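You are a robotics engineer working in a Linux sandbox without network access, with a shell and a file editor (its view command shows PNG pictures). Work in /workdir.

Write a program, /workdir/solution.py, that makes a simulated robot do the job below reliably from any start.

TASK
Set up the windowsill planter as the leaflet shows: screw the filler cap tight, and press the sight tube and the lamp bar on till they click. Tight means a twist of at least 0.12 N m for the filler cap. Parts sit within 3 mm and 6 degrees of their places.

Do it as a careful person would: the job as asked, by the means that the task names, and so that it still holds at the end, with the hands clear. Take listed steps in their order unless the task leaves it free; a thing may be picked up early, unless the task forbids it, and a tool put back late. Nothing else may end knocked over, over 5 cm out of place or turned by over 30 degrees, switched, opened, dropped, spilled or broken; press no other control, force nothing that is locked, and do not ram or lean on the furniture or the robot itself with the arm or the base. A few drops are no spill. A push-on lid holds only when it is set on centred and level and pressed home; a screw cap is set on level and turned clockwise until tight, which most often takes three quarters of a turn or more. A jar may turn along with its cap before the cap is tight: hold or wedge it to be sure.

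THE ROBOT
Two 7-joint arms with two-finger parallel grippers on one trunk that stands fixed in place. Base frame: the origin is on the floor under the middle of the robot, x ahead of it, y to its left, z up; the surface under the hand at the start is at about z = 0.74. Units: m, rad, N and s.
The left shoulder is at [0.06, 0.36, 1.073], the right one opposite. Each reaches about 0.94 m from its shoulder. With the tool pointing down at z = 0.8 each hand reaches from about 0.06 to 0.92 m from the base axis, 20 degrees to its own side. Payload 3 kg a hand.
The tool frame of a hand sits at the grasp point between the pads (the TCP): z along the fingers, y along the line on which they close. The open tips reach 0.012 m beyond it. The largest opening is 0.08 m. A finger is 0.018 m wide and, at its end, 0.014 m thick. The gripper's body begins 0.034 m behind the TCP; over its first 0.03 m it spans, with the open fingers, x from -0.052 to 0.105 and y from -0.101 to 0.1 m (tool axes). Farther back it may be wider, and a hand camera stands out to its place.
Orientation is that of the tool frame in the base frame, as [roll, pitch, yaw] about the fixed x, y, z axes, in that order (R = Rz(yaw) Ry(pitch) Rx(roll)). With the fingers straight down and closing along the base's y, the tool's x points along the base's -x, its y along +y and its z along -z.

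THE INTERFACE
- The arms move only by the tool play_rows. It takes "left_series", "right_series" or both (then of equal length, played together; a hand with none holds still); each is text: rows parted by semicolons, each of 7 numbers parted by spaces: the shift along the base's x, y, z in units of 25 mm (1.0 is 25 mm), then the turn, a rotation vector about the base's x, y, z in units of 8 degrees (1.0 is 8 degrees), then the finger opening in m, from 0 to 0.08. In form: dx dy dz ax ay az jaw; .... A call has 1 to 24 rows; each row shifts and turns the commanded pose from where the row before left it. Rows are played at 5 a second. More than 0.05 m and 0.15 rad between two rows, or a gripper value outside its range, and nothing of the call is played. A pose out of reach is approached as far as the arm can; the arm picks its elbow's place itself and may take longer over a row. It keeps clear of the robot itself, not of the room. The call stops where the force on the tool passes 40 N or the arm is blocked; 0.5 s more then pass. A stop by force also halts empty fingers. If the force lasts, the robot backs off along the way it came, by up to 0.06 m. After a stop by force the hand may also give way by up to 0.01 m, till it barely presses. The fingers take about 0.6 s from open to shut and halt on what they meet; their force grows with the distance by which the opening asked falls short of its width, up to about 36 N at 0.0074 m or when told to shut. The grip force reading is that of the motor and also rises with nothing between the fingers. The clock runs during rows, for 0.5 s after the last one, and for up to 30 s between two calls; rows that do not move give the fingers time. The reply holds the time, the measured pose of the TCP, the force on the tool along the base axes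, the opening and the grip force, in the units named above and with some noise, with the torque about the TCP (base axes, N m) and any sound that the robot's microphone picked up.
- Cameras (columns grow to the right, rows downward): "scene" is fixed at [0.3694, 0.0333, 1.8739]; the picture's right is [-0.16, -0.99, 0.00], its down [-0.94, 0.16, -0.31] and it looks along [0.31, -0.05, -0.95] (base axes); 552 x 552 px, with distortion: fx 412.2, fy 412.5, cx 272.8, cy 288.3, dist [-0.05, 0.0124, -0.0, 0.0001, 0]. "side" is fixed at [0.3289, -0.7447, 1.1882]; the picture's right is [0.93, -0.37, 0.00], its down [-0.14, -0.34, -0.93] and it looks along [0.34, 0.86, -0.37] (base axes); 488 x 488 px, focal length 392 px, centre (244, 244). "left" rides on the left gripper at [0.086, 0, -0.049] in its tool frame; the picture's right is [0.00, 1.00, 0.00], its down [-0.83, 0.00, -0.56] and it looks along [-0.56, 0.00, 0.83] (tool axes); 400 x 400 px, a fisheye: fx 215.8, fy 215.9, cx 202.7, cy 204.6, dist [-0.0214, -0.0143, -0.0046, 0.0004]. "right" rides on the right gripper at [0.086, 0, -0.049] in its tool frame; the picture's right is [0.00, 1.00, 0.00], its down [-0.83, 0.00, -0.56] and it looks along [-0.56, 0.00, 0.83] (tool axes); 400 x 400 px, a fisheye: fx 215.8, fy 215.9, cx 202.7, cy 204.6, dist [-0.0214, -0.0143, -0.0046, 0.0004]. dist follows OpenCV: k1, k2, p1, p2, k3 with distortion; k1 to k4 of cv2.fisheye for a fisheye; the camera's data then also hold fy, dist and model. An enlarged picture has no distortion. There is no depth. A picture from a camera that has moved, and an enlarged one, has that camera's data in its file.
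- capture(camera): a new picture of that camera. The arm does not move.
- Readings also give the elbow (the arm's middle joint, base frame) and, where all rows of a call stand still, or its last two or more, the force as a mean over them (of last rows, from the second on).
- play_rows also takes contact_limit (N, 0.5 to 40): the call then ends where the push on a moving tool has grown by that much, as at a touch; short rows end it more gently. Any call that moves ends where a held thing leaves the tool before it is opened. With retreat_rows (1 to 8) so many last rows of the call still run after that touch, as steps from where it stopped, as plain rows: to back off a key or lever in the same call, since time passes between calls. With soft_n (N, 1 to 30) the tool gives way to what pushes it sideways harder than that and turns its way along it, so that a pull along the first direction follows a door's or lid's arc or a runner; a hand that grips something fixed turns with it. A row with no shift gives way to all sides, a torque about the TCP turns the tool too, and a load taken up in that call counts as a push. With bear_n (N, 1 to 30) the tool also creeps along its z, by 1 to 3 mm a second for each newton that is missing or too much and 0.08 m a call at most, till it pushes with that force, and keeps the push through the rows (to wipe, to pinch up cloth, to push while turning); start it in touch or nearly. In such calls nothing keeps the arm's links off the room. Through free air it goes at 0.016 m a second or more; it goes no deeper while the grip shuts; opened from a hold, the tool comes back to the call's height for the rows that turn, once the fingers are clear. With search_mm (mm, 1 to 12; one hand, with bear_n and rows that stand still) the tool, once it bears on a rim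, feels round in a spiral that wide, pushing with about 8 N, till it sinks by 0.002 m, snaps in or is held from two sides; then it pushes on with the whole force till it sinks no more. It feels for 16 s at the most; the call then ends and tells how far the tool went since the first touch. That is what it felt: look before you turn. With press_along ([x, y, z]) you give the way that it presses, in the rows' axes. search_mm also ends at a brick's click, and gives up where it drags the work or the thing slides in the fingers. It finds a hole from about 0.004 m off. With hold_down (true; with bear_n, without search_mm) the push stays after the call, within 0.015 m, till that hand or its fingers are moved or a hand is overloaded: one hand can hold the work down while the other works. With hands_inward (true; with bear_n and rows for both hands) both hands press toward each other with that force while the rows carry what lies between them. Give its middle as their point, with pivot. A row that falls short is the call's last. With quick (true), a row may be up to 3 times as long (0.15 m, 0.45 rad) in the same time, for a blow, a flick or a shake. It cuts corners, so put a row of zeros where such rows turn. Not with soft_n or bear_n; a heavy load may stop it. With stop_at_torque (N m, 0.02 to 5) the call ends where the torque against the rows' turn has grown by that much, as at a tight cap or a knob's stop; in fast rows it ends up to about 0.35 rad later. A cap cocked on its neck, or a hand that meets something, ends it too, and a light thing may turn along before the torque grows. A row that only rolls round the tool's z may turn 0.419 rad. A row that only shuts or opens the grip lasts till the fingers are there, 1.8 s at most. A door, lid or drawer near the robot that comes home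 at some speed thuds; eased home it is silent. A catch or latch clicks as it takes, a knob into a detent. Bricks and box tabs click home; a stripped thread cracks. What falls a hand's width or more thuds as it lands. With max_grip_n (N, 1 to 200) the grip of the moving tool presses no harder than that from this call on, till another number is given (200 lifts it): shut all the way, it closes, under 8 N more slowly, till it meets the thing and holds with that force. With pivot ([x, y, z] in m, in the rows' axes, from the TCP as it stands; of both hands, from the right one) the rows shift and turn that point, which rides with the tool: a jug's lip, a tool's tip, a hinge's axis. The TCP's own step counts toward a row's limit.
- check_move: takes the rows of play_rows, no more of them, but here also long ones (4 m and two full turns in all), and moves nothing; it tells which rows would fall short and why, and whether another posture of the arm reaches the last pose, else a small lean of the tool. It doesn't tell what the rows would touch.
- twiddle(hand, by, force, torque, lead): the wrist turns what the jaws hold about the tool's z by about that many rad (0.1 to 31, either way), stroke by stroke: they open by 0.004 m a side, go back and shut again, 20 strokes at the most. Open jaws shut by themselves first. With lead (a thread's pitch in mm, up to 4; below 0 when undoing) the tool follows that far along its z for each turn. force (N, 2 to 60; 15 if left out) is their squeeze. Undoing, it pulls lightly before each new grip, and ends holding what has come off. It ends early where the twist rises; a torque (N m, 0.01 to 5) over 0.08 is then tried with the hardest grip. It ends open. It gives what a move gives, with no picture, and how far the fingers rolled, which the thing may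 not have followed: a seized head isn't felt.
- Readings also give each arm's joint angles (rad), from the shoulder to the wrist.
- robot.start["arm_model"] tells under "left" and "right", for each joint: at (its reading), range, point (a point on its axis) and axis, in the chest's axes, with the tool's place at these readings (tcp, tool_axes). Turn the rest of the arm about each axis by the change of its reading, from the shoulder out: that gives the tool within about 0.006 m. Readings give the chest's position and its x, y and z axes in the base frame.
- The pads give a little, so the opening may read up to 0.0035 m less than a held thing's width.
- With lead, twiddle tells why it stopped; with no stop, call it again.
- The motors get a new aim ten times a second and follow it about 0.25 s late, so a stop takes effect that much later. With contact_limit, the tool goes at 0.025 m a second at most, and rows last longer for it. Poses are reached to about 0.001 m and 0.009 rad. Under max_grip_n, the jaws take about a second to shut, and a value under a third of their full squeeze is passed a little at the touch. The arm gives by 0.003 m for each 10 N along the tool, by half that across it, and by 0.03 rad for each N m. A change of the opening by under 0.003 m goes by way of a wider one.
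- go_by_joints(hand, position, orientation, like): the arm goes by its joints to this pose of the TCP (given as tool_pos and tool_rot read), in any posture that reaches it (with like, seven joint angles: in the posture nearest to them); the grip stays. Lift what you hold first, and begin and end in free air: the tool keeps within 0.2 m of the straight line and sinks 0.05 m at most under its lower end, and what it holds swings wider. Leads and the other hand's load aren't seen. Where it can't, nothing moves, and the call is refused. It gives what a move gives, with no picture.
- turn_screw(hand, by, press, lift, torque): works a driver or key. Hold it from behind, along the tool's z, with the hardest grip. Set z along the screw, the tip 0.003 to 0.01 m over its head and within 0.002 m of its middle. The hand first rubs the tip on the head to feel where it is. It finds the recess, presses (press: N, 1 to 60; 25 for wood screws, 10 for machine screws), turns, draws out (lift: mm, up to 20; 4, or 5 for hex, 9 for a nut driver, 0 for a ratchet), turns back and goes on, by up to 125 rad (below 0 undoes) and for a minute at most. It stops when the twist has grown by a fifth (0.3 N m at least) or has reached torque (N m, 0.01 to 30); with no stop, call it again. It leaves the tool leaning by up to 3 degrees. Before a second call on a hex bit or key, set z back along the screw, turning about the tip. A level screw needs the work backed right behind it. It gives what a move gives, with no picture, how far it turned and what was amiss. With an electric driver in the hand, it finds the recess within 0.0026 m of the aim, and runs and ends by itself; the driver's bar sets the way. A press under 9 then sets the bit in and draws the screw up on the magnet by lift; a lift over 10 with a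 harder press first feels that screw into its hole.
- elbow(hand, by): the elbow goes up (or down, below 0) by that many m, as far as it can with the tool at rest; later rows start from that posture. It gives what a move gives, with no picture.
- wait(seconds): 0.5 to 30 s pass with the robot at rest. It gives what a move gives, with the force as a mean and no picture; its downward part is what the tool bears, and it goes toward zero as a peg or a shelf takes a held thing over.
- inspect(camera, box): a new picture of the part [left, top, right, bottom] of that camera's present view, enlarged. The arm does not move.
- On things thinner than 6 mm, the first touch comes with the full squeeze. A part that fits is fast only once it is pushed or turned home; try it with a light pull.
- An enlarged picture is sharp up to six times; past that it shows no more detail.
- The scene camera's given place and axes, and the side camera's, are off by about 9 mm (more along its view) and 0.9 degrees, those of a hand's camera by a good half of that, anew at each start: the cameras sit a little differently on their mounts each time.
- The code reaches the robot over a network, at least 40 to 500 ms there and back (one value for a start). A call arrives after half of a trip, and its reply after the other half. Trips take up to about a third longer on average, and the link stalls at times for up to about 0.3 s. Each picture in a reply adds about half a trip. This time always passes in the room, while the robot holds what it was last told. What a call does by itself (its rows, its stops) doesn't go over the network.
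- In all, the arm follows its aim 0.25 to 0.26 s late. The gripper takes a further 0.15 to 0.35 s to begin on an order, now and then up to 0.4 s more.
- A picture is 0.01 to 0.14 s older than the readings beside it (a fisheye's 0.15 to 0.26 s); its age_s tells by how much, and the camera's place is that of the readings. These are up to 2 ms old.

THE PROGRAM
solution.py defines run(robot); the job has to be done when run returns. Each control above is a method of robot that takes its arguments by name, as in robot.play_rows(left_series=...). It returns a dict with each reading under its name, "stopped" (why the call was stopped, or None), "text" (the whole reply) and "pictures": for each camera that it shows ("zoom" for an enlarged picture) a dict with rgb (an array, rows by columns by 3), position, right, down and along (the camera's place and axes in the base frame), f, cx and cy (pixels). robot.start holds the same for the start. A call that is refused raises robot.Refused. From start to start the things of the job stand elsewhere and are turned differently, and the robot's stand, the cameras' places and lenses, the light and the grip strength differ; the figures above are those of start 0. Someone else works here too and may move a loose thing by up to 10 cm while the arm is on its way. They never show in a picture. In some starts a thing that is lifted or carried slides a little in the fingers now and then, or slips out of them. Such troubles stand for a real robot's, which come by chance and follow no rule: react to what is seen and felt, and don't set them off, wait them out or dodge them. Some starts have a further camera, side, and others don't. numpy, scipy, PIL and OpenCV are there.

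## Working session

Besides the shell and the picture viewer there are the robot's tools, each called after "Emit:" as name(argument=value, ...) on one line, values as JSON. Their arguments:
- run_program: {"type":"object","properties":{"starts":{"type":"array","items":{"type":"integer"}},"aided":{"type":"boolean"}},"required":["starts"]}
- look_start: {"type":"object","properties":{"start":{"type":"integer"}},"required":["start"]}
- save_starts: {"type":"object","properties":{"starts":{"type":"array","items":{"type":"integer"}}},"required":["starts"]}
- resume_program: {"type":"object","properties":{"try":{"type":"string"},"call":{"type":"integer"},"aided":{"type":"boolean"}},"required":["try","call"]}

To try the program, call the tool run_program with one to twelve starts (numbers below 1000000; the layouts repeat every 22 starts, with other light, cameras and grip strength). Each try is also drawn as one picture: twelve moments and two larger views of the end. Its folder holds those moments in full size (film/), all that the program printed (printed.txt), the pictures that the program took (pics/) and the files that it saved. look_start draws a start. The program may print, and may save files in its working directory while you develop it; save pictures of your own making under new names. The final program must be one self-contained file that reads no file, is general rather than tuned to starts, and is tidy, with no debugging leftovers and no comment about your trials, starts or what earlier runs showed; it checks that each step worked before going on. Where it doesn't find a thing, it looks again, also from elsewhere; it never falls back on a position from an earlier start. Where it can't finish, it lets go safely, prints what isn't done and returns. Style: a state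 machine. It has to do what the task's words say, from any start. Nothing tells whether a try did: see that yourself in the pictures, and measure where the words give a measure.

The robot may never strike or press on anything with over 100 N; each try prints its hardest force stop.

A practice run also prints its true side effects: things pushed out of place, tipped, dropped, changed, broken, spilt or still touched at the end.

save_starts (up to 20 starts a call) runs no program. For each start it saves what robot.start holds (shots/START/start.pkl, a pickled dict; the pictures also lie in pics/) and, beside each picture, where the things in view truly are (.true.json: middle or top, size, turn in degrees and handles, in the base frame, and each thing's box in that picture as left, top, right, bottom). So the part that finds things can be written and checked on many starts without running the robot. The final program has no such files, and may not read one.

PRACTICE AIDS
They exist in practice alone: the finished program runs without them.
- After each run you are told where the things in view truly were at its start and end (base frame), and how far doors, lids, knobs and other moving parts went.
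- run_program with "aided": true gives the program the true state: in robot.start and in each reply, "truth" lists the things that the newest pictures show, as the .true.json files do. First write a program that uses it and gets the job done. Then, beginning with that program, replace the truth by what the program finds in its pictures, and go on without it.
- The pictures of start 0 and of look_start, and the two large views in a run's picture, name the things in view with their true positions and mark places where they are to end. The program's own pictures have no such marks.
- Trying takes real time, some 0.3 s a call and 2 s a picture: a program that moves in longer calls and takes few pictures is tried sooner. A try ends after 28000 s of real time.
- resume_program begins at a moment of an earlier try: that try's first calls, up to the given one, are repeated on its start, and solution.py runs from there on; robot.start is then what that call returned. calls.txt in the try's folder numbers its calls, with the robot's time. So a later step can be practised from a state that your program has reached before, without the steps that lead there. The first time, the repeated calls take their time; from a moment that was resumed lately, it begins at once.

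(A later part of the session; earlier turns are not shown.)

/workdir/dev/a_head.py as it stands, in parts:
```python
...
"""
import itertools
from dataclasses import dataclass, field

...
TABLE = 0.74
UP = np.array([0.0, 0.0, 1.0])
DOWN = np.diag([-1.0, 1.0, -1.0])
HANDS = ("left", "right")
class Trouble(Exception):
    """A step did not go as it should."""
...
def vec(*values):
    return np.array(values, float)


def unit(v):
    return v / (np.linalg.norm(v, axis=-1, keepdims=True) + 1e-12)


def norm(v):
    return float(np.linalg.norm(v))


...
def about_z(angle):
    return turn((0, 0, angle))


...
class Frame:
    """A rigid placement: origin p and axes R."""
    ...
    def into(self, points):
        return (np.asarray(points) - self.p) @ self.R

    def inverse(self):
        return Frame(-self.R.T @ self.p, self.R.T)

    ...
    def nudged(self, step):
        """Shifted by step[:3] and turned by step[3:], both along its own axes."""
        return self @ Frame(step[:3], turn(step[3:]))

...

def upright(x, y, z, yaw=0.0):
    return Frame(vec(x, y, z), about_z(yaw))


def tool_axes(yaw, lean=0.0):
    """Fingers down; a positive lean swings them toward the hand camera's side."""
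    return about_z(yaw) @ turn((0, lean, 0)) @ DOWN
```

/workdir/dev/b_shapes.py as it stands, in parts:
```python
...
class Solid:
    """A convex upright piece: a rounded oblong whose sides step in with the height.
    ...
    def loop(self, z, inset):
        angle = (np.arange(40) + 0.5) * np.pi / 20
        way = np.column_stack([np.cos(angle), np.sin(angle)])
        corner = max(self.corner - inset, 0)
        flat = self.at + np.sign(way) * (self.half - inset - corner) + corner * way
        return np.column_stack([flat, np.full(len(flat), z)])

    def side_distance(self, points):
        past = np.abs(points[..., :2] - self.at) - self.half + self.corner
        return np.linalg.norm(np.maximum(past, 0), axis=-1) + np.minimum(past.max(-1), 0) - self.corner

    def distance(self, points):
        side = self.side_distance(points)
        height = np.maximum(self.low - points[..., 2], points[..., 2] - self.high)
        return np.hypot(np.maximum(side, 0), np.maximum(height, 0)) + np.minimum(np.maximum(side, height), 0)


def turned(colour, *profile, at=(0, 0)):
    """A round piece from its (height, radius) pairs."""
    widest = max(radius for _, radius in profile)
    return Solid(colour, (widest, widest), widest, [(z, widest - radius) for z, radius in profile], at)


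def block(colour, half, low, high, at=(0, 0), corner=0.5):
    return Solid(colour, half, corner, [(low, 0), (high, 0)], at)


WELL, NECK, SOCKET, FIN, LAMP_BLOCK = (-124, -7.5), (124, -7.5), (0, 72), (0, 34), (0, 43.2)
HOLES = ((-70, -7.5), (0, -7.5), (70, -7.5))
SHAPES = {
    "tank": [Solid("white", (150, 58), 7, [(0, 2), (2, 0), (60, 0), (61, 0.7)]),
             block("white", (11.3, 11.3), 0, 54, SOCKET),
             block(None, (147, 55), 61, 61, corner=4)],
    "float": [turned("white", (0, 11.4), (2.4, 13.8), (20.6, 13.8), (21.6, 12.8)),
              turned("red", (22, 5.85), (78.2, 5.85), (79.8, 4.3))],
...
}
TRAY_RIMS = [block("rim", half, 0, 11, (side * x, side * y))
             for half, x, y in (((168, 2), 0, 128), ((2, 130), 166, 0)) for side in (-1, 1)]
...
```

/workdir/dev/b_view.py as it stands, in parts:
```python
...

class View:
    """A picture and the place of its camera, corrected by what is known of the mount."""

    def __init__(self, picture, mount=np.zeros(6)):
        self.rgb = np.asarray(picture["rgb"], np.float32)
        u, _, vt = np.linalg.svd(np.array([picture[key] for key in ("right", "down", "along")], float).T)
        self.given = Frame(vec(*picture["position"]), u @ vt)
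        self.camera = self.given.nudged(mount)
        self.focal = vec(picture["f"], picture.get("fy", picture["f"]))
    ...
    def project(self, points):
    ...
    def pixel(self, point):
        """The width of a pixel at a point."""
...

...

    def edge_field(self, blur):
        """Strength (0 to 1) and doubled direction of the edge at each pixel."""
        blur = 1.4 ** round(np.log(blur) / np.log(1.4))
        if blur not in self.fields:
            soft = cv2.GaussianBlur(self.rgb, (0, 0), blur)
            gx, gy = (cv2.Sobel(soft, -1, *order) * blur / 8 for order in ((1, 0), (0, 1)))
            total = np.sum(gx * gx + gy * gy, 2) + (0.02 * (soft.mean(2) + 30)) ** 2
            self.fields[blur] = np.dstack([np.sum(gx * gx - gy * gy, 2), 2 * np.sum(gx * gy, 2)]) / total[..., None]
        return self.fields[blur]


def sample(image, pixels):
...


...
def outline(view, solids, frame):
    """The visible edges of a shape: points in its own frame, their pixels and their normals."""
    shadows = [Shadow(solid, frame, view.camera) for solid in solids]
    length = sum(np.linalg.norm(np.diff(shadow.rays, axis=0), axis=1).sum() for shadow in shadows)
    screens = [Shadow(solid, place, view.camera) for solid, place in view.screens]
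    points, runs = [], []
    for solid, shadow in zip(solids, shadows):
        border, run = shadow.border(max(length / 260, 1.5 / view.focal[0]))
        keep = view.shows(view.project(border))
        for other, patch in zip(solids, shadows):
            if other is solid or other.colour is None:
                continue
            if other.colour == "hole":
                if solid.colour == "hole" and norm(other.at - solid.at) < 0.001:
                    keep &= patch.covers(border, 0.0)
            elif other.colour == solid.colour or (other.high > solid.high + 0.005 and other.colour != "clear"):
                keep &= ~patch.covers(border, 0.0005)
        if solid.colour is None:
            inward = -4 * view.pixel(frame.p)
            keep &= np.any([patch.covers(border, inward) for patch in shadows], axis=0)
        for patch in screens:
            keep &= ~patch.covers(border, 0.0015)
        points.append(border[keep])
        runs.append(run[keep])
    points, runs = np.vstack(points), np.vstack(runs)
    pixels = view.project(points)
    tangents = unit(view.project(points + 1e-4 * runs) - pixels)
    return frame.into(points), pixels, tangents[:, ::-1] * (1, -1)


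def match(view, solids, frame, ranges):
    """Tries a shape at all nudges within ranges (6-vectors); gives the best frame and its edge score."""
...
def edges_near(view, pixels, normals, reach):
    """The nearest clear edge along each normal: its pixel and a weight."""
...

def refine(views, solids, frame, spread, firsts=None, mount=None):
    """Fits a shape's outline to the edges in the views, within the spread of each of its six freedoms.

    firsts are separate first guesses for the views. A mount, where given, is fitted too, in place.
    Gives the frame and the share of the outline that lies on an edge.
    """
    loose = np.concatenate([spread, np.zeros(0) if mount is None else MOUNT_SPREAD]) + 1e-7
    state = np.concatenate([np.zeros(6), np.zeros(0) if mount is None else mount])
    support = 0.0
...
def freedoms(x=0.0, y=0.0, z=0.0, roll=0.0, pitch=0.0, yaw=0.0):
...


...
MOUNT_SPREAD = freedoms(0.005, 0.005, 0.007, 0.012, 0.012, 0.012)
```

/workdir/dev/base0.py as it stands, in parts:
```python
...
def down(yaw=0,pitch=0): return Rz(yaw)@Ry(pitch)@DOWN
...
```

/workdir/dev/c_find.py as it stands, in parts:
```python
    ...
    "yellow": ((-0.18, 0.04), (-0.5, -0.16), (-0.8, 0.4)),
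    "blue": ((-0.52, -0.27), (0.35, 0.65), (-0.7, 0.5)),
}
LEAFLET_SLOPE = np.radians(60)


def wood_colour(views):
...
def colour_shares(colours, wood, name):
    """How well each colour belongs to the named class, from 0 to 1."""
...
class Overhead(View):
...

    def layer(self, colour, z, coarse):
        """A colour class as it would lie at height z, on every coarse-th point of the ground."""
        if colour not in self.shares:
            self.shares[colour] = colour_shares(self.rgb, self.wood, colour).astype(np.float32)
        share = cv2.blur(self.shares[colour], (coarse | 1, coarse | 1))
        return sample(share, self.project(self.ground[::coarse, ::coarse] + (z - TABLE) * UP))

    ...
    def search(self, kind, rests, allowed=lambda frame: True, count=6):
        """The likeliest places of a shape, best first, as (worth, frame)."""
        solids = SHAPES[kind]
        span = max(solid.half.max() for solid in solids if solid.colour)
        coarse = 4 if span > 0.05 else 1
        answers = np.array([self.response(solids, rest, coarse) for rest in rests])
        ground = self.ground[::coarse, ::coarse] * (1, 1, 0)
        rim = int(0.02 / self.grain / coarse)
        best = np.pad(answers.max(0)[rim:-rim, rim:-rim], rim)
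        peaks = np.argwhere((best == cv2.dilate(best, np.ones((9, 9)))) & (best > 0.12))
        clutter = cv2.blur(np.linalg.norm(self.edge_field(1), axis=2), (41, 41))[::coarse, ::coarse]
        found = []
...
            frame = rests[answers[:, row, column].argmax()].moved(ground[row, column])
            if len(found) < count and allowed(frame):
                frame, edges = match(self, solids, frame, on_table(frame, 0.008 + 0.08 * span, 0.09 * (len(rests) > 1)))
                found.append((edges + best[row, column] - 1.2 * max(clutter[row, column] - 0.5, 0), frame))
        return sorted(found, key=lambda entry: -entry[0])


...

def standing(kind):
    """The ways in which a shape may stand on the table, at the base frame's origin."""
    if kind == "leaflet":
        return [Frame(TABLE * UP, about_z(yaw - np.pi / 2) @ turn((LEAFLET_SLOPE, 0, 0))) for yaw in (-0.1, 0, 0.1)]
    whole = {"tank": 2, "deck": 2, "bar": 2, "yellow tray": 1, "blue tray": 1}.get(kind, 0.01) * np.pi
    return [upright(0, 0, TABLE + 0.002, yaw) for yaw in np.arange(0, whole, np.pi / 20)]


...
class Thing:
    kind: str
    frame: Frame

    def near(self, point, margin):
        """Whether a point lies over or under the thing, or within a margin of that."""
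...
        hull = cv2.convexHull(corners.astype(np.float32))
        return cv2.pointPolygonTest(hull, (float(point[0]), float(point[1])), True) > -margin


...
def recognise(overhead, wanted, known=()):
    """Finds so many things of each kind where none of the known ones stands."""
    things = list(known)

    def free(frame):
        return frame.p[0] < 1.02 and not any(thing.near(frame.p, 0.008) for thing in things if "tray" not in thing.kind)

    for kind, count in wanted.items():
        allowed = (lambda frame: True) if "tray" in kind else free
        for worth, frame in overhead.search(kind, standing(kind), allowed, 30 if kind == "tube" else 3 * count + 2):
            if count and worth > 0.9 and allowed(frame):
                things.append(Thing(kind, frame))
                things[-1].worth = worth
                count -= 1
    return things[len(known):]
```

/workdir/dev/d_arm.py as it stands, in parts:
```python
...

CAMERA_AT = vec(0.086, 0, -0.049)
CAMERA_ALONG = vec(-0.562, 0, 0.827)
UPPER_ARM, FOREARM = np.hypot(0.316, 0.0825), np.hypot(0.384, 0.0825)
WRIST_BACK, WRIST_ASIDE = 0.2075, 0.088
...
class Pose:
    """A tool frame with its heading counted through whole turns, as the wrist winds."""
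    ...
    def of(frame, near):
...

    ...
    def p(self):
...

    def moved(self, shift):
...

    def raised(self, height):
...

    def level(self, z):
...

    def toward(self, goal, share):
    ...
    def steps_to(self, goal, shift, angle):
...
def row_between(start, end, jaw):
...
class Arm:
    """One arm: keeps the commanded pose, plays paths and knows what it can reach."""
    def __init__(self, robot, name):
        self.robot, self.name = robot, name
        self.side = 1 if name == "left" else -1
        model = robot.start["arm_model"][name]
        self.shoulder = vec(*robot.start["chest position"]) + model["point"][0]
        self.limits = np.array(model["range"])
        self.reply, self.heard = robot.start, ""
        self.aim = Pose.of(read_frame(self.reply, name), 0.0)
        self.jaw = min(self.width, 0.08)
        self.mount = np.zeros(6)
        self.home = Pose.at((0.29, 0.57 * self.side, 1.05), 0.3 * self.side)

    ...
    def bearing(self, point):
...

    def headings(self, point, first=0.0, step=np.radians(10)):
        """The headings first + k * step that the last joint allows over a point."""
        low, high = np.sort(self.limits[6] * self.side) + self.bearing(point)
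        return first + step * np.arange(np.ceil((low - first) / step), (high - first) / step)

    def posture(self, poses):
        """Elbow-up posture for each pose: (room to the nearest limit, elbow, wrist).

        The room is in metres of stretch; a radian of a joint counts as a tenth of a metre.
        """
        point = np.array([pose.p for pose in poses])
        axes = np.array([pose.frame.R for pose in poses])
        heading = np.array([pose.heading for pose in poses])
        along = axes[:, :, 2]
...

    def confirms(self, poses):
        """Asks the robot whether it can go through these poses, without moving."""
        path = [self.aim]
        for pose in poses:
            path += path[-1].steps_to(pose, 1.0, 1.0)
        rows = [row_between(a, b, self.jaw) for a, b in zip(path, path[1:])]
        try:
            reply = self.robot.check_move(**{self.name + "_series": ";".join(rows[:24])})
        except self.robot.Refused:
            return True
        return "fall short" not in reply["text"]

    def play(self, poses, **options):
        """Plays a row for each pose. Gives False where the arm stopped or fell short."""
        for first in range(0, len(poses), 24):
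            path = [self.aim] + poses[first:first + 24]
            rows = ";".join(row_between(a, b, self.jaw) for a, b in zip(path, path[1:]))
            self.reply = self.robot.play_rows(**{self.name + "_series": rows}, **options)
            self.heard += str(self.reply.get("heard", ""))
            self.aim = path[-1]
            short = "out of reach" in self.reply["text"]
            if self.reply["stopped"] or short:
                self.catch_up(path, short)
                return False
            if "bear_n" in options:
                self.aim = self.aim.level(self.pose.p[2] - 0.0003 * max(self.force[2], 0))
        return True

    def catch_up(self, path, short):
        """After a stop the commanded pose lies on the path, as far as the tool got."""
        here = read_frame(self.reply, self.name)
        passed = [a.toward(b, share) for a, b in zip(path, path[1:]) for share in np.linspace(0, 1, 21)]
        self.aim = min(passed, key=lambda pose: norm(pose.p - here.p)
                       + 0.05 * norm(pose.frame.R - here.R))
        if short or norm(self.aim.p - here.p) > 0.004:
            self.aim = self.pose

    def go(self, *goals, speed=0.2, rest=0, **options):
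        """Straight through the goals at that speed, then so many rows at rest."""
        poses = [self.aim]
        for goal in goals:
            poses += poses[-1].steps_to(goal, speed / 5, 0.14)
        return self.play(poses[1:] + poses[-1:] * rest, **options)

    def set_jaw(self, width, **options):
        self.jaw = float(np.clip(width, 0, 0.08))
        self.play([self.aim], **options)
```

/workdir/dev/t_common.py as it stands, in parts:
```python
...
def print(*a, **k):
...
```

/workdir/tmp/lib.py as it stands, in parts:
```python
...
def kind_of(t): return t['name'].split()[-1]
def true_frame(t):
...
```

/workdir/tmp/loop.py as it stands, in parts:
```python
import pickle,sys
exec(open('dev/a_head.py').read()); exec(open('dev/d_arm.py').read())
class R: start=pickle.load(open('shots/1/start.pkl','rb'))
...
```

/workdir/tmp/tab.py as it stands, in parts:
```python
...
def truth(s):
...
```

```bash
cd /workdir; python3 - <<'E'
s=open('dev/a_head.py').read()
s=s.replace("import itertools\n","import functools\nimport itertools\n")
s=s.replace('''def upright(''','''def freedoms(frame, pivot=None, x=0.0, y=0.0, z=0.0, roll=0.0, pitch=0.0, yaw=0.0):
    """Shifts along and turns about a pivot's axes (by default the base's), each as a nudge of a frame."""
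    pivot = frame.inverse() @ (pivot or Frame(frame.p))
    shifts = [(*size * axis, 0, 0, 0) for size, axis in zip((x, y, z), pivot.R.T) if size]
    turns = [(*np.cross(pivot.p, size * axis), *size * axis) for size, axis in zip((roll, pitch, yaw), pivot.R.T) if size]
    return np.array(shifts + turns)


def upright(''')
open('dev/a_head.py','w').write(s)

s=open('dev/b_view.py').read()
s=s.replace("other.high > solid.high + 0.005","other.high > solid.high + 0.0043")
a=s.index('def refine(')
s=s[:a]+'''def refine(views, solids, frame, ways, firsts=None, mount=None):
    """Fits a shape's outline to the edges in the views; ways are the nudges that it may well be off by.

    firsts are separate first guesses for the views. A mount, where given, is fitted too, in place.
    Gives the frame and the share of the outline that lies on an edge.
    """
    count = len(ways)
    state = np.concatenate([np.zeros(count), np.zeros(0) if mount is None else mount / MOUNT_SPREAD])
    support = 0.0

    def placed(values):
        if mount is not None:
            for view in views:
                view.camera = view.given.nudged(values[count:] * MOUNT_SPREAD)
        return frame.nudged(values[:count] @ ways)

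    for number, reach in enumerate((0.003, 0.002, 0.0013, 0.001, 0.001)):
        now, seen = placed(state), []
        for index, view in enumerate(views):
            points, pixels, normals = outline(view, solids, firsts[index] if firsts and not number else now)
            if len(points) >= 8:
                size = view.pixel(now.out(points.mean(0)))
                span = max(reach / size, reach * 1500)
                found, weight = edges_near(view, pixels, normals, span)
                seen.append((view, points, found, normals / span, weight, np.full(len(points), span * size)))
        if not seen:
            return frame, 0.0

        def misfit(values):
            at = placed(values)
            return np.concatenate([np.sum((view.project(at.out(points)) - found) * normals, 1)
                                   for view, points, found, normals, *_ in seen])

        weight, scale = (np.concatenate(column) for column in list(zip(*seen))[4:])
        error = misfit(state)
        slopes = np.column_stack([(misfit(state + 1e-3 * way) - error) / 1e-3 for way in np.eye(len(state))])
        trust = weight * 40 * len(seen) / len(weight) * (scale / 0.0004) ** 2
        step = np.zeros(len(state))
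        for attempt in range(8):
            doubt = 1 if firsts and number + attempt == 0 else (1 + ((error + slopes @ step) / 0.45) ** 2) ** 2
            normal = slopes.T @ (slopes * (trust / doubt)[:, None]) + np.eye(len(state))
            step = -np.linalg.solve(normal, slopes.T @ (trust / doubt * error) + state)
        state += step
        support = float(np.mean(np.minimum(2 * weight, 1) * (np.abs(error + slopes @ step) < 0.6)))
    if mount is not None:
        mount[:] = state[count:] * MOUNT_SPREAD
    return placed(state), support


def locate(views, solids, frame, ways, slack):
    """Matches a shape in the first view within the slack nudges, then refines it in all."""
    rough, _ = match(views[0], solids, frame, slack)
    return refine(views, solids, rough, ways)
'''
s=s.replace('''class View:''','''MOUNT_SPREAD = vec(0.005, 0.005, 0.007, 0.012, 0.012, 0.012)


class View:''')
open('dev/b_view.py','w').write(s)

s=open('dev/b_shapes.py').read()
s=s.replace('''    def side_distance(self, points):
        past = np.abs(points[..., :2] - self.at) - self.half + self.corner
        return np.linalg.norm(np.maximum(past, 0), axis=-1) + np.minimum(past.max(-1), 0) - self.corner

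    def distance(self, points):
        side = self.side_distance(points)
        height = np.maximum(self.low - points[..., 2], points[..., 2] - self.high)
        return np.hypot(np.maximum(side, 0), np.maximum(height, 0)) + np.minimum(np.maximum(side, height), 0)
''','''    def inset(self, z):
        return float(np.interp(z, *self.profile.T))

    def altered(self, floor=-1.0, lift=0.0):
        """The part of it that lies above a floor, lifted."""
        floor = max(floor, self.low)
        profile = np.array([(floor, self.inset(floor)), *self.profile[self.profile[:, 0] > floor]]) + (lift, 0)
        return Solid(self.colour, 1000 * self.half, 1000 * self.corner, 1000 * profile, 1000 * self.at)

    def skin(self):
        """Points spread over its sides and top."""
        gap = max(0.005, self.half.min() / 8)
        rings = [self.loop(z, self.inset(z)) for z in np.arange(self.high, self.low, -3 * gap)]
        rings += [self.loop(self.high, inset) for inset in np.arange(2 * gap, self.half.min(), 2 * gap)]
        points = []
        for ring in rings:
            ring = np.vstack([ring, ring[:1]])
            along = np.cumsum([0, *np.linalg.norm(np.diff(ring, axis=0), axis=1)])
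            points += [np.column_stack([np.interp(np.arange(0, along[-1], gap), along, axis) for axis in ring.T])]
        return np.vstack(points)

    def distance(self, points):
        """From each point; zero within."""
        x, y = (np.maximum(np.abs(points[:, i] - self.at[i]) - self.half[i] + self.corner, 0) for i in (0, 1))
        height = np.maximum(self.low - points[:, 2], points[:, 2] - self.high)
        return np.hypot(np.maximum(np.hypot(x, y) - self.corner, 0), np.maximum(height, 0))
''')
a=s.index('TRAY_RIMS')
s=s[:a]+'''

def walls(length, width, height):
    return [block("wall", half, 0, height, (side * x, side * y)) for side in (-1, 1)
            for half, x, y in (((length, 1.5), 0, width - 1.5), ((1.5, width), length - 1.5, 0))]


# What the hand has to keep clear of, where that differs from what is seen.
BULK = {**{kind: [solid for solid in solids if solid.colour not in (None, "hole")] for kind, solids in SHAPES.items()},
        "tank": walls(150, 58, 61) + SHAPES["tank"][1:2],
        "seedling": SHAPES["seedling"] + [turned("leaf", (47, 16), (68, 16))],
        "leaflet": [block("white", (210, 149), -120, 0, (0, 149))],
        "wall": [block("white", (700, 200), 0, 400, (0, 200))],
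        "yellow tray": walls(168, 130, 11), "blue tray": walls(168, 130, 11)}
SKIN = {kind: np.vstack([solid.skin() for solid in solids]) for kind, solids in BULK.items()}

# The gripper's blocks stand in a frame whose z points back from the TCP, x away from the camera.
BACKWARD = Frame(np.zeros(3), DOWN)
HAND_BODY = [block("hand", (24, 102), 34, 112, corner=10), block("hand", (14, 17), 42, 82, (38, 0))]
HAND_CAMERA = block("hand", (41, 21), 41, 95, (-64, 0))


@functools.cache
def finger_blocks(opening):
    """The fingers at an opening in mm."""
    return [solid for side in (-1, 1) for solid in (
        block("hand", (9, 7), -12.3, 9, (0, side * (opening / 2 + 7))),
        block("hand", (10.5, 10), 9, 34, (0, side * (opening / 2 + 17.5))))]
'''
s=s.replace("}\n\n\n\ndef walls","}\n\n\ndef walls")
open('dev/b_shapes.py','w').write(s)

s=open('dev/c_find.py').read()
a=s.index("        clutter = cv2.blur"); b=s.index("def standing")
s=s[:a]+'''        clutter = cv2.blur(np.linalg.norm(self.edge_field(1), axis=2), (41, 41)) if kind == "tube" else 0 * best
        slack, swivel = 0.008 + 0.08 * span, 0.09 * (len(rests) > 1)
        found = []
        for row, column in sorted(peaks.tolist(), key=lambda peak: -best[tuple(peak)])[:200]:
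            frame = rests[answers[:, row, column].argmax()].moved(ground[row, column])
            if len(found) < count and allowed(frame):
                guesses = [frame, frame @ HALF_TURN] if kind in ("tank", "deck") else [frame]
                frame, edges = max((match(self, solids, guess, freedoms(guess, x=slack, y=slack, yaw=swivel))
                                    for guess in guesses), key=lambda answer: answer[1])
                found.append((edges + best[row, column] - 1.2 * max(clutter[row, column] - 0.5, 0), frame))
        return sorted(found, key=lambda entry: -entry[0])


'''+s[b:]
s=s.replace("LEAFLET_SLOPE = np.radians(60)\n","LEAFLET_SLOPE = np.radians(60)\nHALF_TURN = upright(0, 0, 0, np.pi)\n")
s=s.replace("""                things[-1].worth = worth
""","")
s=s.replace('''    kind: str
    frame: Frame

''','''    kind: str
    frame: Frame

    @property
    def skin(self):
        return self.frame.out(SKIN[self.kind])

''')
s=s.replace('''        corners = np.vstack([self.frame.out(solid.points)[:, :2] for solid in BULK[self.kind]])
        hull = cv2.convexHull(corners.astype(np.float32))
''','''        hull = cv2.convexHull(self.skin[:, :2].astype(np.float32))
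''')
open('dev/c_find.py','w').write(s)

s=open('dev/d_arm.py').read()
s=s.replace("CAMERA_AT = vec","\nCAMERA_AT = vec",0)
s=s.replace('''        self.mount = np.zeros(6)
''','''        self.mount, self.wood = np.zeros(6), None
        self.lens = View(robot.start["pictures"][name])
        self.eye = self.aim.frame.inverse() @ self.lens.given
''')
a=s.index("    def headings("); b=s.index("    def posture(")
s=s[:a]+'''    def windings(self, frame):
        """The poses, whole turns of the wrist apart, that might give a tool frame."""
        neutral = self.bearing(frame.p) + self.side * self.limits[6].mean()
        first = Pose.of(frame, neutral)
        other = Pose(frame, first.heading - np.sign(first.heading - neutral) * 2 * np.pi)
        return [first] + [other] * int(abs(other.heading - neutral) < 3.5)

'''+s[b:]
a=s.index("    def confirms(")
s=s[:a]+'''    def play(self, poses, **options):
        """Plays a row for each pose. Gives False where the arm stopped or fell short."""
        for first in range(0, len(poses), 24):
            path = [self.aim] + poses[first:first + 24]
            rows = ";".join(row_between(a, b, self.jaw) for a, b in zip(path, path[1:]))
            self.reply = self.robot.play_rows(**{self.name + "_series": rows}, **options)
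            self.heard += str(self.reply.get("heard", ""))
            self.aim = path[-1]
            if self.reply["stopped"] or "out of reach" in self.reply["text"]:
                self.aim = Pose.of(self.pose.frame, path[len(path) // 2].heading)
                return False
        return True

    def go(self, *goals, speed=0.2, rest=0, **options):
        """Straight through the goals at that speed, then so many rows at rest."""
        poses = [self.aim]
        for goal in goals:
            poses += poses[-1].steps_to(goal, speed / 5, 0.14)
        return self.play(poses[1:] + poses[-1:] * rest, **options)

    def settle(self, goal, point):
        """Corrects the aim till a point that rides with the tool is where the goal puts it."""
        for _ in range(4):
            here = self.pose.frame
            if norm(here.out(point) - goal.frame.out(point)) < 0.0005 and norm(here.R - goal.frame.R) < 0.008:
                break
            if not self.go(Pose.of(goal.frame @ here.inverse() @ self.aim.frame, goal.heading), speed=0.03, rest=1):
                raise Trouble("the hand was stopped short of its aim")
        self.aim = goal

    def set_jaw(self, width):
        self.jaw = float(np.clip(width, 0, 0.08))
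        self.play([self.aim])

    def look(self, points=None, screens=()):
        """The hand camera's whole picture, or an enlarged one of some points."""
        tool = self.pose.frame
        if points is None:
            picture = self.robot.capture(camera=self.name)["pictures"][self.name]
        else:
            self.lens.camera = (tool @ self.eye).nudged(self.mount)
            picture = self.robot.inspect(camera=self.name, box=self.lens.box(points, 14))["pictures"]["zoom"]
        view = View(picture, self.mount)
        view.screens = [(solid, tool @ BACKWARD) for solid in finger_blocks(round(1000 * self.width)) + HAND_BODY]
        view.screens += screens
        return view
'''
open('dev/d_arm.py','w').write(s)

s=open('dev/b_view.py').read()
s=s.replace('''    def edge_field(''','''    def box(self, points, margin):
        """A square within the picture that holds some points."""
        pixels = np.clip(self.project(points), 0, self.size - 1)
        side = min(np.ptp(pixels, axis=0).max() + 2 * margin, self.size.min() - 1)
        corner = np.clip((pixels.min(0) + pixels.max(0) - side) / 2, 0, self.size - 1 - side)
        return [int(value) for value in (*corner, *corner + int(side))]

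    def edge_field(''')
open('dev/b_view.py','w').write(s)
E
cat > dev/e_plan.py <<'E'


# ---------------------------------------------------------------- planning

@dataclass(frozen=True)
class Handling:
    """How a kind of part is held and seated; lengths in mm."""
    width: float            # between the pads
    tip: float              # the fingertips' height over its foot
    entry: float            # how far over its seat it may first meet something
    shown: float = 0        # the height from which it can be seen once seated
    push: float = 3         # the force that seats it, N
    at: tuple = (0, 0)      # where it is held
    spins: tuple = ()       # the headings, in quarter turns, at which it can be held; any if none is given


HANDLING = {
    "float": Handling(11.7, 55, 57, shown=57),
    "deck": Handling(12, 12.4, 25, push=4, at=FIN, spins=(0, 2)),
    "cap": Handling(35, 4, 12),
    "tube": Handling(30, 28, 21, push=7),
    "pot": Handling(46.7, 33.8, 33, shown=32.7),
    "seedling": Handling(30.5, 40.7, 40, shown=39),
    "dome": Handling(14.7, 54.2, 40),
    "post": Handling(15.8, 166, 50, shown=62, push=4, spins=(0, 1, 2, 3)),
    "bar": Handling(22, 2.5, 14, push=7, at=LAMP_BLOCK, spins=(1, 3)),
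}
LEANS = (0, 0.25, -0.25, 0.5, -0.5, 0.75, -0.75, 1.0, 1.2)
JAW_PLAY = 14
CARRY_HEIGHT = TABLE + 0.09


def grasp_of(kind, spin, lean):
    """The tool's frame in that of the part that it holds."""
    how = HANDLING[kind]
    reach = 12.3 * np.cos(lean) + 9 * abs(np.sin(lean))
    return Frame(vec(*how.at, how.tip + reach) / 1000, tool_axes(spin, lean))


def spins_of(kind, frame):
    if HANDLING[kind].spins:
        return np.pi / 2 * vec(*HANDLING[kind].spins)
    if frame.tilt < 0.15:
        return np.radians(np.arange(0, 360, 10))
    return np.arctan2(frame.R[2, 1], frame.R[2, 0]) + vec(0, np.pi)


def gap_between(points, solids, frame):
    local = frame.into(points)
    return min(solid.distance(local).min(initial=1.0) for solid in solids)


def lowest(solids, frame):
    return min(frame.out(solid.points)[:, 2].min() for solid in solids)


class Space:
    """The things on the table as a cloud of points that the arms keep clear of."""

    def __init__(self, things):
        self.points = np.vstack([np.zeros((0, 3))] + [thing.skin for thing in things])

    def around(self, point, radius, floor=0.0):
        points = self.points[self.points[:, 2] > floor]
        return points[np.linalg.norm(points - point, axis=1) < radius]

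    def arm_gap(self, pose, elbow, wrist):
        """The clearance of all but the fingers."""
        back = pose.frame @ BACKWARD
        body = HAND_BODY + [HAND_CAMERA]
        gaps = [gap_between(self.around(back.out((0, 0, 0.07)), 0.16), body, back), lowest(body, back) - TABLE - 0.008]
        joints = back.out((0, 0, 0.13)), back.out((0, 0, WRIST_BACK + 0.02)), wrist, elbow
        high = self.points[self.points[:, 2] > min(joint[2] for joint in joints) - 0.09]
        for start, end, radius in zip(joints, joints[1:], (0.047, 0.056, 0.06)):
            share = np.clip((high - start) @ (end - start) / norm(end - start) ** 2, 0, 1)
            gaps.append(np.linalg.norm(high - start - share[:, None] * (end - start), axis=1).min(initial=1.0) - radius)
        return min(gaps)

    def finger_gap(self, pose, opening, downward=False):
        """The fingers' clearance; on the way down, what stays under their tips does not count."""
        back, fingers = pose.frame @ BACKWARD, finger_blocks(round(opening))
        return gap_between(self.around(pose.p, 0.1, downward * lowest(fingers, back)), fingers, back)

    def free(self, arm, poses, margin, opening, load=None):
        """Whether the arm reaches all these poses and clears everything by a margin, with its load."""
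        room, elbows, wrists = arm.posture(poses)
        if room.min() < 0.002:
            return False
        for pose, elbow, wrist in zip(poses, elbows, wrists):
            if min(self.finger_gap(pose, opening), self.arm_gap(pose, elbow, wrist)) < margin:
                return False
            if load and gap_between(self.around(pose.p, 0.24), BULK[load.kind], pose.frame @ load.frame) < margin:
                return False
        return True

    def route(self, arm, goal, opening, load=None):
        """Poses to go through: up, across as low as is safe, and down."""
        start = arm.aim
        hanging = [pose.p[2] - lowest(BULK[load.kind], pose.frame @ load.frame) if load else 0.04
                   for pose in (start, start.toward(goal, 0.5), goal)]
        floor = max(start.p[2], goal.p[2], CARRY_HEIGHT + max(hanging))
        for margin, rise, back in itertools.product((0.018, 0.006), np.arange(0, 0.3, 0.025), (0, 0.05, 0.12)):
            first, last = (pose.level(floor + rise).moved(back * unit((arm.shoulder - pose.p) * (1, 1, 0)))
                           for pose in (start, goal))
            ends = start.steps_to(first, 0.02, 1) + last.steps_to(goal, 0.02, 1)[:-1]
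            if (self.free(arm, [first] + first.steps_to(last, 0.03, 0.25), margin, opening, load)
                    and (self.free(arm, ends, 0.003, opening, load) if back else arm.posture(ends)[0].min() > 0)):
                return [first, last, goal]
        raise Trouble(f"no free way for the {arm.name} hand")

    def vantage(self, arm, point, heading, lean, distance, margin=0.03):
        """A pose whose camera looks at a point, drawn back and up as far as need be; None if there is none."""
        axes = tool_axes(heading, lean)
        ideal = Pose(Frame(point - axes @ (CAMERA_AT + distance * CAMERA_ALONG), axes), heading)
        inward = unit((arm.shoulder - ideal.p) * (1, 1, 0))
        for back, rise in sorted(itertools.product(np.arange(0, 0.25, 0.03), np.arange(0, 0.16, 0.03)), key=sum):
            pose = ideal.moved(back * inward + rise * UP)
            if arm.posture([pose])[0][0] > 0.015 and self.free(arm, [pose], margin, 80):
                return pose
        return None

    def holds(self, arm, kind, frame, lean, lift):
        """The ways to hold a part that stands in a frame, as (worth, spin, pose)."""
        options = [(spin, pose) for spin in spins_of(kind, frame)
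                   for pose in arm.windings(frame @ grasp_of(kind, spin, lean))]
        poses = [pose for _, pose in options]
        room, elbows, wrists = arm.posture(poses)
        room = np.minimum(room, arm.posture([pose.raised(lift) for pose in poses])[0])
        own, found = Space([Thing(kind, frame)]), []
        for index in np.flatnonzero(room > 0.005):
            spin, pose = options[index]
            gap = self.finger_gap(pose, HANDLING[kind].width + JAW_PLAY, downward=True)
            for space in (self, own):
                if gap > 0.002:
                    gap = min(gap, space.arm_gap(pose, elbows[index], wrists[index]) + 0.004 * (space is own) - 0.002)
            if gap > 0.002:
                twist = abs(pose.heading - arm.bearing(pose.p))
                found.append((min(gap / 0.012, 1) + 20 * min(room[index], 0.03) - 0.03 * twist, spin, pose))
        return found


@dataclass
class Plan:
    """One hand takes a part at the pick pose and lets go of it at the place pose."""
    worth: float
    arm: Arm
    part: Thing
    pick: Pose
    place: Pose
    final: bool = True


def plan_move(arms, part, goal, others):
    """The best plan to bring a part to a goal frame among other things, or None."""
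    space, best = Space(others), None
    lift = (HANDLING[part.kind].entry + 12) / 1000
    for lean, (rank, arm) in itertools.product(LEANS, enumerate(arms)):
        cost = abs(lean) + 0.15 * rank
        if best and best.worth > 3.1 - cost:
            continue
        picks = space.holds(arm, part.kind, part.frame, lean, 0.04)
        places = space.holds(arm, part.kind, goal, lean, lift) if picks else []
        for (first, spin, pick), (second, other_spin, place) in itertools.product(picks, places):
            worth = first + second - cost - 0.01 * abs(place.heading - pick.heading)
            if (spin == other_spin or part.kind not in ("deck", "bar")) and (not best or worth > best.worth):
                best = Plan(worth, arm, part, pick, place)
    return best
E
cat > tmp/t_plan.py <<'E'
exec(open('/workdir/tmp/lib.py').read())
def seat(at,z): return Frame(vec(*at,z)/1000)
STEPS=[("float",seat(WELL,5)),("deck",seat((0,0),55)),("cap",seat(NECK,65)),("tube",seat(WELL,65)),*[(k,seat(HOLES[i],z)) for k,z in(("pot",33),("seedling",36),("dome",65)) for i in(1,0,2)],("post",seat(SOCKET,5)),("bar",seat((0,28.8),195))]
class Rb: pass
for s in map(int,sys.argv[1:]):
    rb=Rb(); rb.start=pickle.load(open(f'shots/{s}/start.pkl','rb')); arms=[Arm(rb,h) for h in HANDS]; t0=time.time()
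    T=[Thing(kind_of(t),true_frame(t)) for t in tab.truth(s)]; g=lambda k:[t for t in T if t.kind==k]; tank=g('tank')[0]; b=g('bar')[0].frame.p
    T+=[Thing('leaflet',standing('leaflet')[1].moved(vec(b[0]+.18,b[1]+.385,0))),Thing('wall',upright(b[0]+.37,0,TABLE,-np.pi/2)),Thing('blue tray',upright(b[0]-.005,b[1]+.075,TABLE)),Thing('yellow tray',upright(b[0]+.005,b[1]+.74,TABLE))]
    for a in arms: a.aim=a.home
    out=[]; done=[]
    for k,st in STEPS:
        goal=tank.frame@st; P=None
        for part in [t for t in g(k) if t not in done]:
            P=plan_move(arms,part,goal,[t for t in T if t is not part])
            if P: break
        if P:
            a=P.arm; lean=np.arcsin((about_z(-P.pick.heading)@P.pick.frame.R)[0,2]); note=''
            load=Thing(k,P.pick.frame.inverse()@part.frame); S=Space([t for t in T if t is not part])
            try:
                S.route(a,P.pick.raised(.06),50); a.aim=P.pick.raised(.04); hv=P.place.raised(HANDLING[k].entry/1000+.012); r=S.route(a,hv,HANDLING[k].width,load); a.aim=hv
                if r[0].p[2]>hv.p[2]+.04: note='^%d'%((r[0].p[2]-hv.p[2])*100)
            except Trouble: note='NOROUTE'
            out.append('%s%s%s%s%s'%(k[:2],a.name[0].upper(),'%+.2f'%-lean if abs(lean)>.1 else '','(%.1f)'%P.worth if P.worth<2.4 else '',note))
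            if a is not arms[0]: arms[0].aim=arms[0].home; arms.reverse()
        else: out.append(k[:2]+'-NONE(%.2f,%.2f)'%tuple(part.frame.p[:2]))
        part.frame=goal; done.append(part)
    print(s,'%.0fs'%(time.time()-t0),' '.join(out),flush=True)
E
sed -i 's/hand_solids(d\[.width.\])/finger_blocks(round(1000*d["width"]))+HAND_BODY/' tmp/lib.py
export OMP_NUM_THREADS=1 OPENBLAS_NUM_THREADS=1; (timeout 550 python3 tmp/t_plan.py 0 1 2 3 4 5 6 7 8 9 10 & timeout 550 python3 tmp/t_plan.py 11 12 13 14 15 16 17 18 19 20 21; wait)
```

```text
11 7s flL deL ca-NONE(0.91,0.33) tuL poL poL+0.25 poL seL seL+0.25 seR doR doR-0.25 doR-0.25 poR-0.50 baR+0.50
0 8s flL deL caL+0.25(2.2) tuL poL poL+0.25 poL-0.25 seL seL+0.25 seL doL doL-0.25 do-NONE(0.94,-0.18) poR-0.75(1.9) baR+0.75(1.0)NOROUTE
12 6s flL deL caR tuR poR poL+0.50 poL seL seR seR doR doR doR+0.25 poR-0.25 baR-0.25
1 6s flL deL caL tuL poL poL+0.25 poL seL seL seR^10 doR doR-0.25 doR poR-0.50 baR-0.25
13 6s flL deL caL+0.25 tuL poL poL+0.25 poL seL seR^5 seR doR doR doR poR baR
2 5s flL deL caL(2.3) tuL poL poL+0.25 poL seL seL seR doR doR doL poR-0.25 baR-0.25
14 5s flL deL ca-NONE(0.86,0.18) tuL poL poL+0.25 poL seL seL seL doR+0.75(1.4) doL doR poR-0.50 baR+0.50
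3 4s flL deL caL tuL poL poL+0.25 poL seL seL seL doL-0.25 doL doR poR baR
4 4s flL deL caL tuL poL poL+0.25 poL seR+0.25(2.2)^10 seR seL doL doL doL poR baR
15 7s flL deL caL+0.50(2.2) tuL poL poL+0.25 poL seL seR se-NONE(0.89,-0.34) doR doR-0.25 doR poR^7 baR
5 5s flL deL caL tuL poL poL+0.25 poL seL seR seR doR doR doL poR^7 baR
16 5s flL deL caL tuL poL poL+0.25 poL+0.75(1.3)^6 seL seL seR+0.25 doR doR doR poR baR
6 6s flL deL caL tuL poL poL+0.25 poL+0.25 seL seL seL+0.50(2.2) doR-0.25 doL doR poR-0.50 baR+0.50
17 7s flL-0.25 deL ca-NONE(0.83,0.07) tuL poL poL+0.25 poL seR seL seL+0.25 doR doL do-NONE(0.93,-0.27) poR-0.25 baR-0.25
7 5s flL deL caL tuL poL poL-0.25 poL seR seR seR doR doL doL poR baR
18 6s flL-0.25 deL caL+0.25 tuL poL poL+0.25 poL seL seL seR doR doR doR-0.50 poR-0.25 baR-0.25
8 6s flL deL caL tuL+0.25 poL poL+0.25 poL seL seL se-NONE(0.85,-0.20) doL+0.25 doL doR poR-0.25 baR-0.25
19 6s flL deL caL tuL poL poL+0.25 poL seL seL seL doL doL do-NONE(0.89,-0.11) poR-0.50(2.3) baL-0.25
9 8s flL deL caL tuL poL poL+0.25 poL seL seL seR+0.75(1.4)NOROUTE doR doR+0.25 doR poR-0.25 baR-0.25
20 9s flL deL caL tuL poL poL+0.25 poL+0.25 seL seL+0.25 seR-0.25 doL doL-0.50 do-NONE(0.93,-0.26) poR-0.50(2.2) baR+0.50(2.2)
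10 6s flL deL caL tuL poL poL+0.25 poL seL seR^5 seR+0.25 doR doR doR poR baR
21 7s flL deL caR tuL poL poL+0.25 poL seR seR-0.25^5 seR doR doR do-NONE(0.89,-0.28) poR^7 baR
```

```bash
cd /workdir; python3 - <<'E'
s=open('dev/e_plan.py').read()
s=s.replace('''    def route(self, arm, goal, opening, load=None):
        """Poses to go through: up, across as low as is safe, and down."""
        start = arm.aim
''','''    def route(self, arm, start, goal, opening, load=None):
        """Poses to go through: up, across as low as is safe, and down. None if there is no free way."""
''')
s=s.replace('''        raise Trouble(f"no free way for the {arm.name} hand")
''','''        return None
''')
a=s.index("@dataclass\nclass Plan")
s=s[:a]+'''@dataclass
class Plan:
    """One hand takes a part at the pick pose and lets go of it at the place pose."""
    worth: float
    arm: Arm
    part: Thing
    pick: Pose
    place: Pose
    final: bool = True

    @property
    def load(self):
        """The part in the tool's frame."""
        return Thing(self.part.kind, self.pick.frame.inverse() @ self.part.frame)

    @property
    def hover(self):
        return self.place.raised(HANDLING[self.part.kind].entry / 1000 + HOVER)


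def plan_move(arms, part, goal, others):
    """The best plan to bring a part to a goal frame among other things, or None."""
    space, how, best = Space(others), HANDLING[part.kind], None
    for lean, (rank, arm) in itertools.product(LEANS, enumerate(arms)):
        cost = abs(lean) + 0.15 * rank
        if best and best.worth > 3.1 - cost:
            continue
        picks = space.holds(arm, part.kind, part.frame, lean, LIFT)
        places = space.holds(arm, part.kind, goal, lean, how.entry / 1000 + HOVER) if picks else []
        plans = [Plan(first + second - cost - 0.01 * abs(place.heading - pick.heading), arm, part, pick, place)
                 for (first, spin, pick), (second, other_spin, place) in itertools.product(picks, places)
                 if spin == other_spin or part.kind not in ("deck", "bar")]
        for plan in sorted(plans, key=lambda plan: -plan.worth)[:2]:
            if (not best or plan.worth > best.worth) and space.route(
                    arm, plan.pick.raised(LIFT), plan.hover, how.width, plan.load):
                best = plan
    return best


def free_spots(part, others, overhead):
    """Frames on bare table at which a part could wait, the roomiest and handiest first."""
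    points = Space([thing for thing in others if "tray" not in thing.kind]).points
    rims = Space([thing for thing in others if "tray" in thing.kind]).points
    yaws = (0, -np.pi / 2, np.pi / 2, np.pi) if part.kind in ("deck", "bar") else (0,)
    spots = []
    for x, y, yaw in itertools.product(np.arange(0.36, 0.7, 0.05), np.arange(-0.5, 0.65, 0.05), yaws):
        frame = upright(x, y, TABLE, yaw)
        if overhead.bare(frame.out(SKIN[part.kind])) and gap_between(rims, BULK[part.kind], frame) > 0.03:
            room = gap_between(points[::3] * (1, 1, 0) + TABLE * UP, BULK[part.kind], frame)
            if room > 0.04:
                spots.append((min(room, 0.14) - 0.1 * norm(frame.p - part.frame.p), frame))
    return [frame for _, frame in sorted(spots, key=lambda spot: -spot[0])]


def plan_relay(arms, part, goal, others, overhead):
    """A plan to set a part down where a better plan can take it on to its goal."""
    spots = free_spots(part, others, overhead)
    spots = sorted(spots[:max(len(spots) // 2, 8)], key=lambda spot: norm(spot.p - goal.p) + norm(spot.p - part.frame.p))
    for spot in spots[:8]:
        first = plan_move(arms, part, spot, others)
        if not first and not HANDLING[part.kind].spins:
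            return None
        second = first and plan_move(arms, Thing(part.kind, spot), goal, others)
        if second and second.worth > GOOD_PLAN:
            return replace(first, final=False)
    return None


def plan_clearing(arms, part, goal, others, loose, overhead):
    """A plan to move aside a loose neighbour that keeps the hand from a part or from its goal."""
    def nearness(thing):
        return min(np.linalg.norm(thing.skin - frame.p - 0.12 * UP, axis=1).min() for frame in (part.frame, goal))

    for blocker in sorted((thing for thing in loose if thing is not part), key=nearness)[:3]:
        rest = [thing for thing in others if thing is not blocker]
        if plan_move(arms, part, goal, rest) or plan_relay(arms, part, goal, rest, overhead):
            for spot in free_spots(blocker, rest + [part], overhead)[:8]:
                after = rest + [Thing(blocker.kind, spot)]
                plan = plan_move(arms, blocker, spot, rest + [part])
                if plan and (plan_move(arms, part, goal, after) or plan_relay(arms, part, goal, after, overhead)):
                    return replace(plan, final=False)
    return None


def plan_step(arms, parts, goal, things, loose, overhead):
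    """The next move toward getting one of some like parts to a goal: direct if that is easy, else by a detour."""
    def others(part):
        return [thing for thing in things if thing is not part]

    best = None
    for part in parts:
        plan = plan_move(arms, part, goal, others(part))
        if plan and (not best or plan.worth > best.worth):
            best = plan
        if best and best.worth > GOOD_PLAN:
            return best
    for part in parts:
        plan = plan_relay(arms, part, goal, others(part), overhead)
        if plan and plan.worth > (best.worth + 0.3 if best else 0):
            best = plan
    if not best or best.worth < POOR_PLAN:
        for part in parts:
            plan = plan_clearing(arms, part, goal, others(part), loose, overhead)
            if plan:
                return plan
    return best
'''
s=s.replace("CARRY_HEIGHT = TABLE + 0.09\n","LIFT, HOVER, CARRY_HEIGHT = 0.04, 0.012, TABLE + 0.09\nGOOD_PLAN, POOR_PLAN = 2.0, 1.5\n")
open('dev/e_plan.py','w').write(s)
s=open('dev/a_head.py').read()
s=s.replace("dataclass, field","dataclass, field, replace")
open('dev/a_head.py','w').write(s)
s=open('dev/c_find.py').read()
s=s.replace('''    "blue": (''','''    "wood": ((-0.08, 0.12), (-0.12, 0.1), (-0.7, 0.6)),
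    "blue": (''')
s=s.replace('''    def layer(self, colour, z, coarse):
        """A colour class as it would lie at height z, on every coarse-th point of the ground."""
        if colour not in self.shares:
            self.shares[colour] = colour_shares(self.rgb, self.wood, colour).astype(np.float32)
        share = cv2.blur(self.shares[colour], (coarse | 1, coarse | 1))
''','''    def share(self, colour):
        if colour not in self.shares:
            self.shares[colour] = colour_shares(self.rgb, self.wood, colour).astype(np.float32)
        return self.shares[colour]

    def bare(self, points):
        """Whether nothing but wood is seen under and around some points."""
        middle = points.mean(0)
        flat = np.vstack([points, middle + (points - middle) + 0.02 * unit((points - middle) * (1, 1, 0))])
        return sample(self.share("wood"), self.project(flat * (1, 1, 0) + TABLE * UP)[None]).mean() > 0.93

    def layer(self, colour, z, coarse):
        """A colour class as it would lie at height z, on every coarse-th point of the ground."""
        share = cv2.blur(self.share(colour), (coarse | 1, coarse | 1))
''')
s=s.replace("middle + (points - middle) + 0.02","points + 0.02")
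open('dev/c_find.py','w').write(s)
E
cat > tmp/t_plan.py <<'E'
exec(open('/workdir/tmp/lib.py').read())
def seat(at,z): return Frame(vec(*at,z)/1000)
STEPS=[("float",seat(WELL,5)),("deck",seat((0,0),55)),("cap",seat(NECK,65)),("tube",seat(WELL,65)),*[(k,seat(HOLES[i],z)) for k,z in(("pot",33),("seedling",36),("dome",65)) for i in(1,0,2)],("post",seat(SOCKET,5)),("bar",seat((0,28.8),195))]
class Rb: pass
for s in map(int,sys.argv[1:]):
    rb=Rb(); rb.start=pickle.load(open(f'shots/{s}/start.pkl','rb')); arms=[Arm(rb,h) for h in HANDS]; t0=time.time()
    T=[Thing(kind_of(t),true_frame(t)) for t in tab.truth(s)]; g=lambda k:[t for t in T if t.kind==k]; tank=g('tank')[0]; b=g('bar')[0].frame.p; loose=[t for t in T if t is not tank]
    T+=[Thing('leaflet',standing('leaflet')[1].moved(vec(b[0]+.18,b[1]+.385,0))),Thing('wall',upright(b[0]+.37,0,TABLE,-np.pi/2)),Thing('blue tray',upright(b[0]-.005,b[1]+.075,TABLE)),Thing('yellow tray',upright(b[0]+.005,b[1]+.74,TABLE))]
    T0=[Thing(t.kind,t.frame) for t in T]; O=Rb(); O.bare=lambda p:p[:,1].min()>b[1]-.08 and not any(t.near(p.mean(0),.03) for t in T0 if 'tray' in t.kind)
    out=[]
    for k,st in STEPS:
      goal=tank.frame@st
      for n in range(4):
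        P=plan_step(arms,[t for t in loose if t.kind==k],goal,T,loose,O)
        if not P: part=[t for t in loose if t.kind==k][0]; out.append(k[:2]+'-NONE(%.2f,%.2f)'%tuple(part.frame.p[:2])); part.frame=goal; loose.remove(part); break
        a=P.arm; lean=np.arcsin((about_z(-P.pick.heading)@P.pick.frame.R)[0,2]); P.part.frame=P.place.frame@P.load.frame
        if P.worth<2.4 or not P.final or abs(lean)>.3: out.append('%s%s%s%s%s'%(P.part.kind[:3],a.name[0].upper(),'%+.2f'%-lean if abs(lean)>.1 else '','(%.1f)'%P.worth,'' if P.final else '>%.2f,%.2f'%tuple(P.part.frame.p[:2])))
        if a is not arms[0]: arms.reverse()
        if P.final: loose.remove(P.part); break
    print(s,'%.0fs'%(time.time()-t0),' '.join(out),flush=True)
E
export OMP_NUM_THREADS=1 OPENBLAS_NUM_THREADS=1; (timeout 550 python3 tmp/t_plan.py 0 8 9 11 14 1 6 & timeout 550 python3 tmp/t_plan.py 15 16 17 19 20 21 4; wait)
```

```text
15 14s capL+0.50(2.2) posR(3.1)>0.41,-0.35
0 15s capL+0.25(2.2) do-NONE(0.94,-0.18) posR-0.25(2.8)>0.51,-0.00 barR(3.0)>0.46,-0.00
16 8s potL+0.75(1.7)>0.41,0.20
8 12s posR(2.9)>0.41,0.05
17 17s ca-NONE(0.83,0.07) posR(2.8)>0.46,-0.30 domR-0.75(2.4)
9 22s domR(3.0)>0.41,-0.00 seeR+0.75(1.6)>0.46,0.15
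19 10s posR(2.9)>0.41,-0.15 domR-0.50(2.5)
11 11s ca-NONE(0.91,0.33) posR-0.50(2.7) barR+0.50(2.5)
20 13s domL-0.50(2.7) posR-0.25(2.8)>0.46,-0.20 domR-0.75(2.4) barR+0.50(2.1)
14 11s ca-NONE(0.86,0.18) domR+0.75(1.6) posR-0.50(2.7) barR+0.50(2.5)
21 11s posR(3.1)>0.41,-0.30
1 8s posR-0.50(2.7)
4 6s seeR+0.25(2.2)
6 7s seeL+0.50(2.2) posR-0.50(2.7) barR+0.50(2.5)
```

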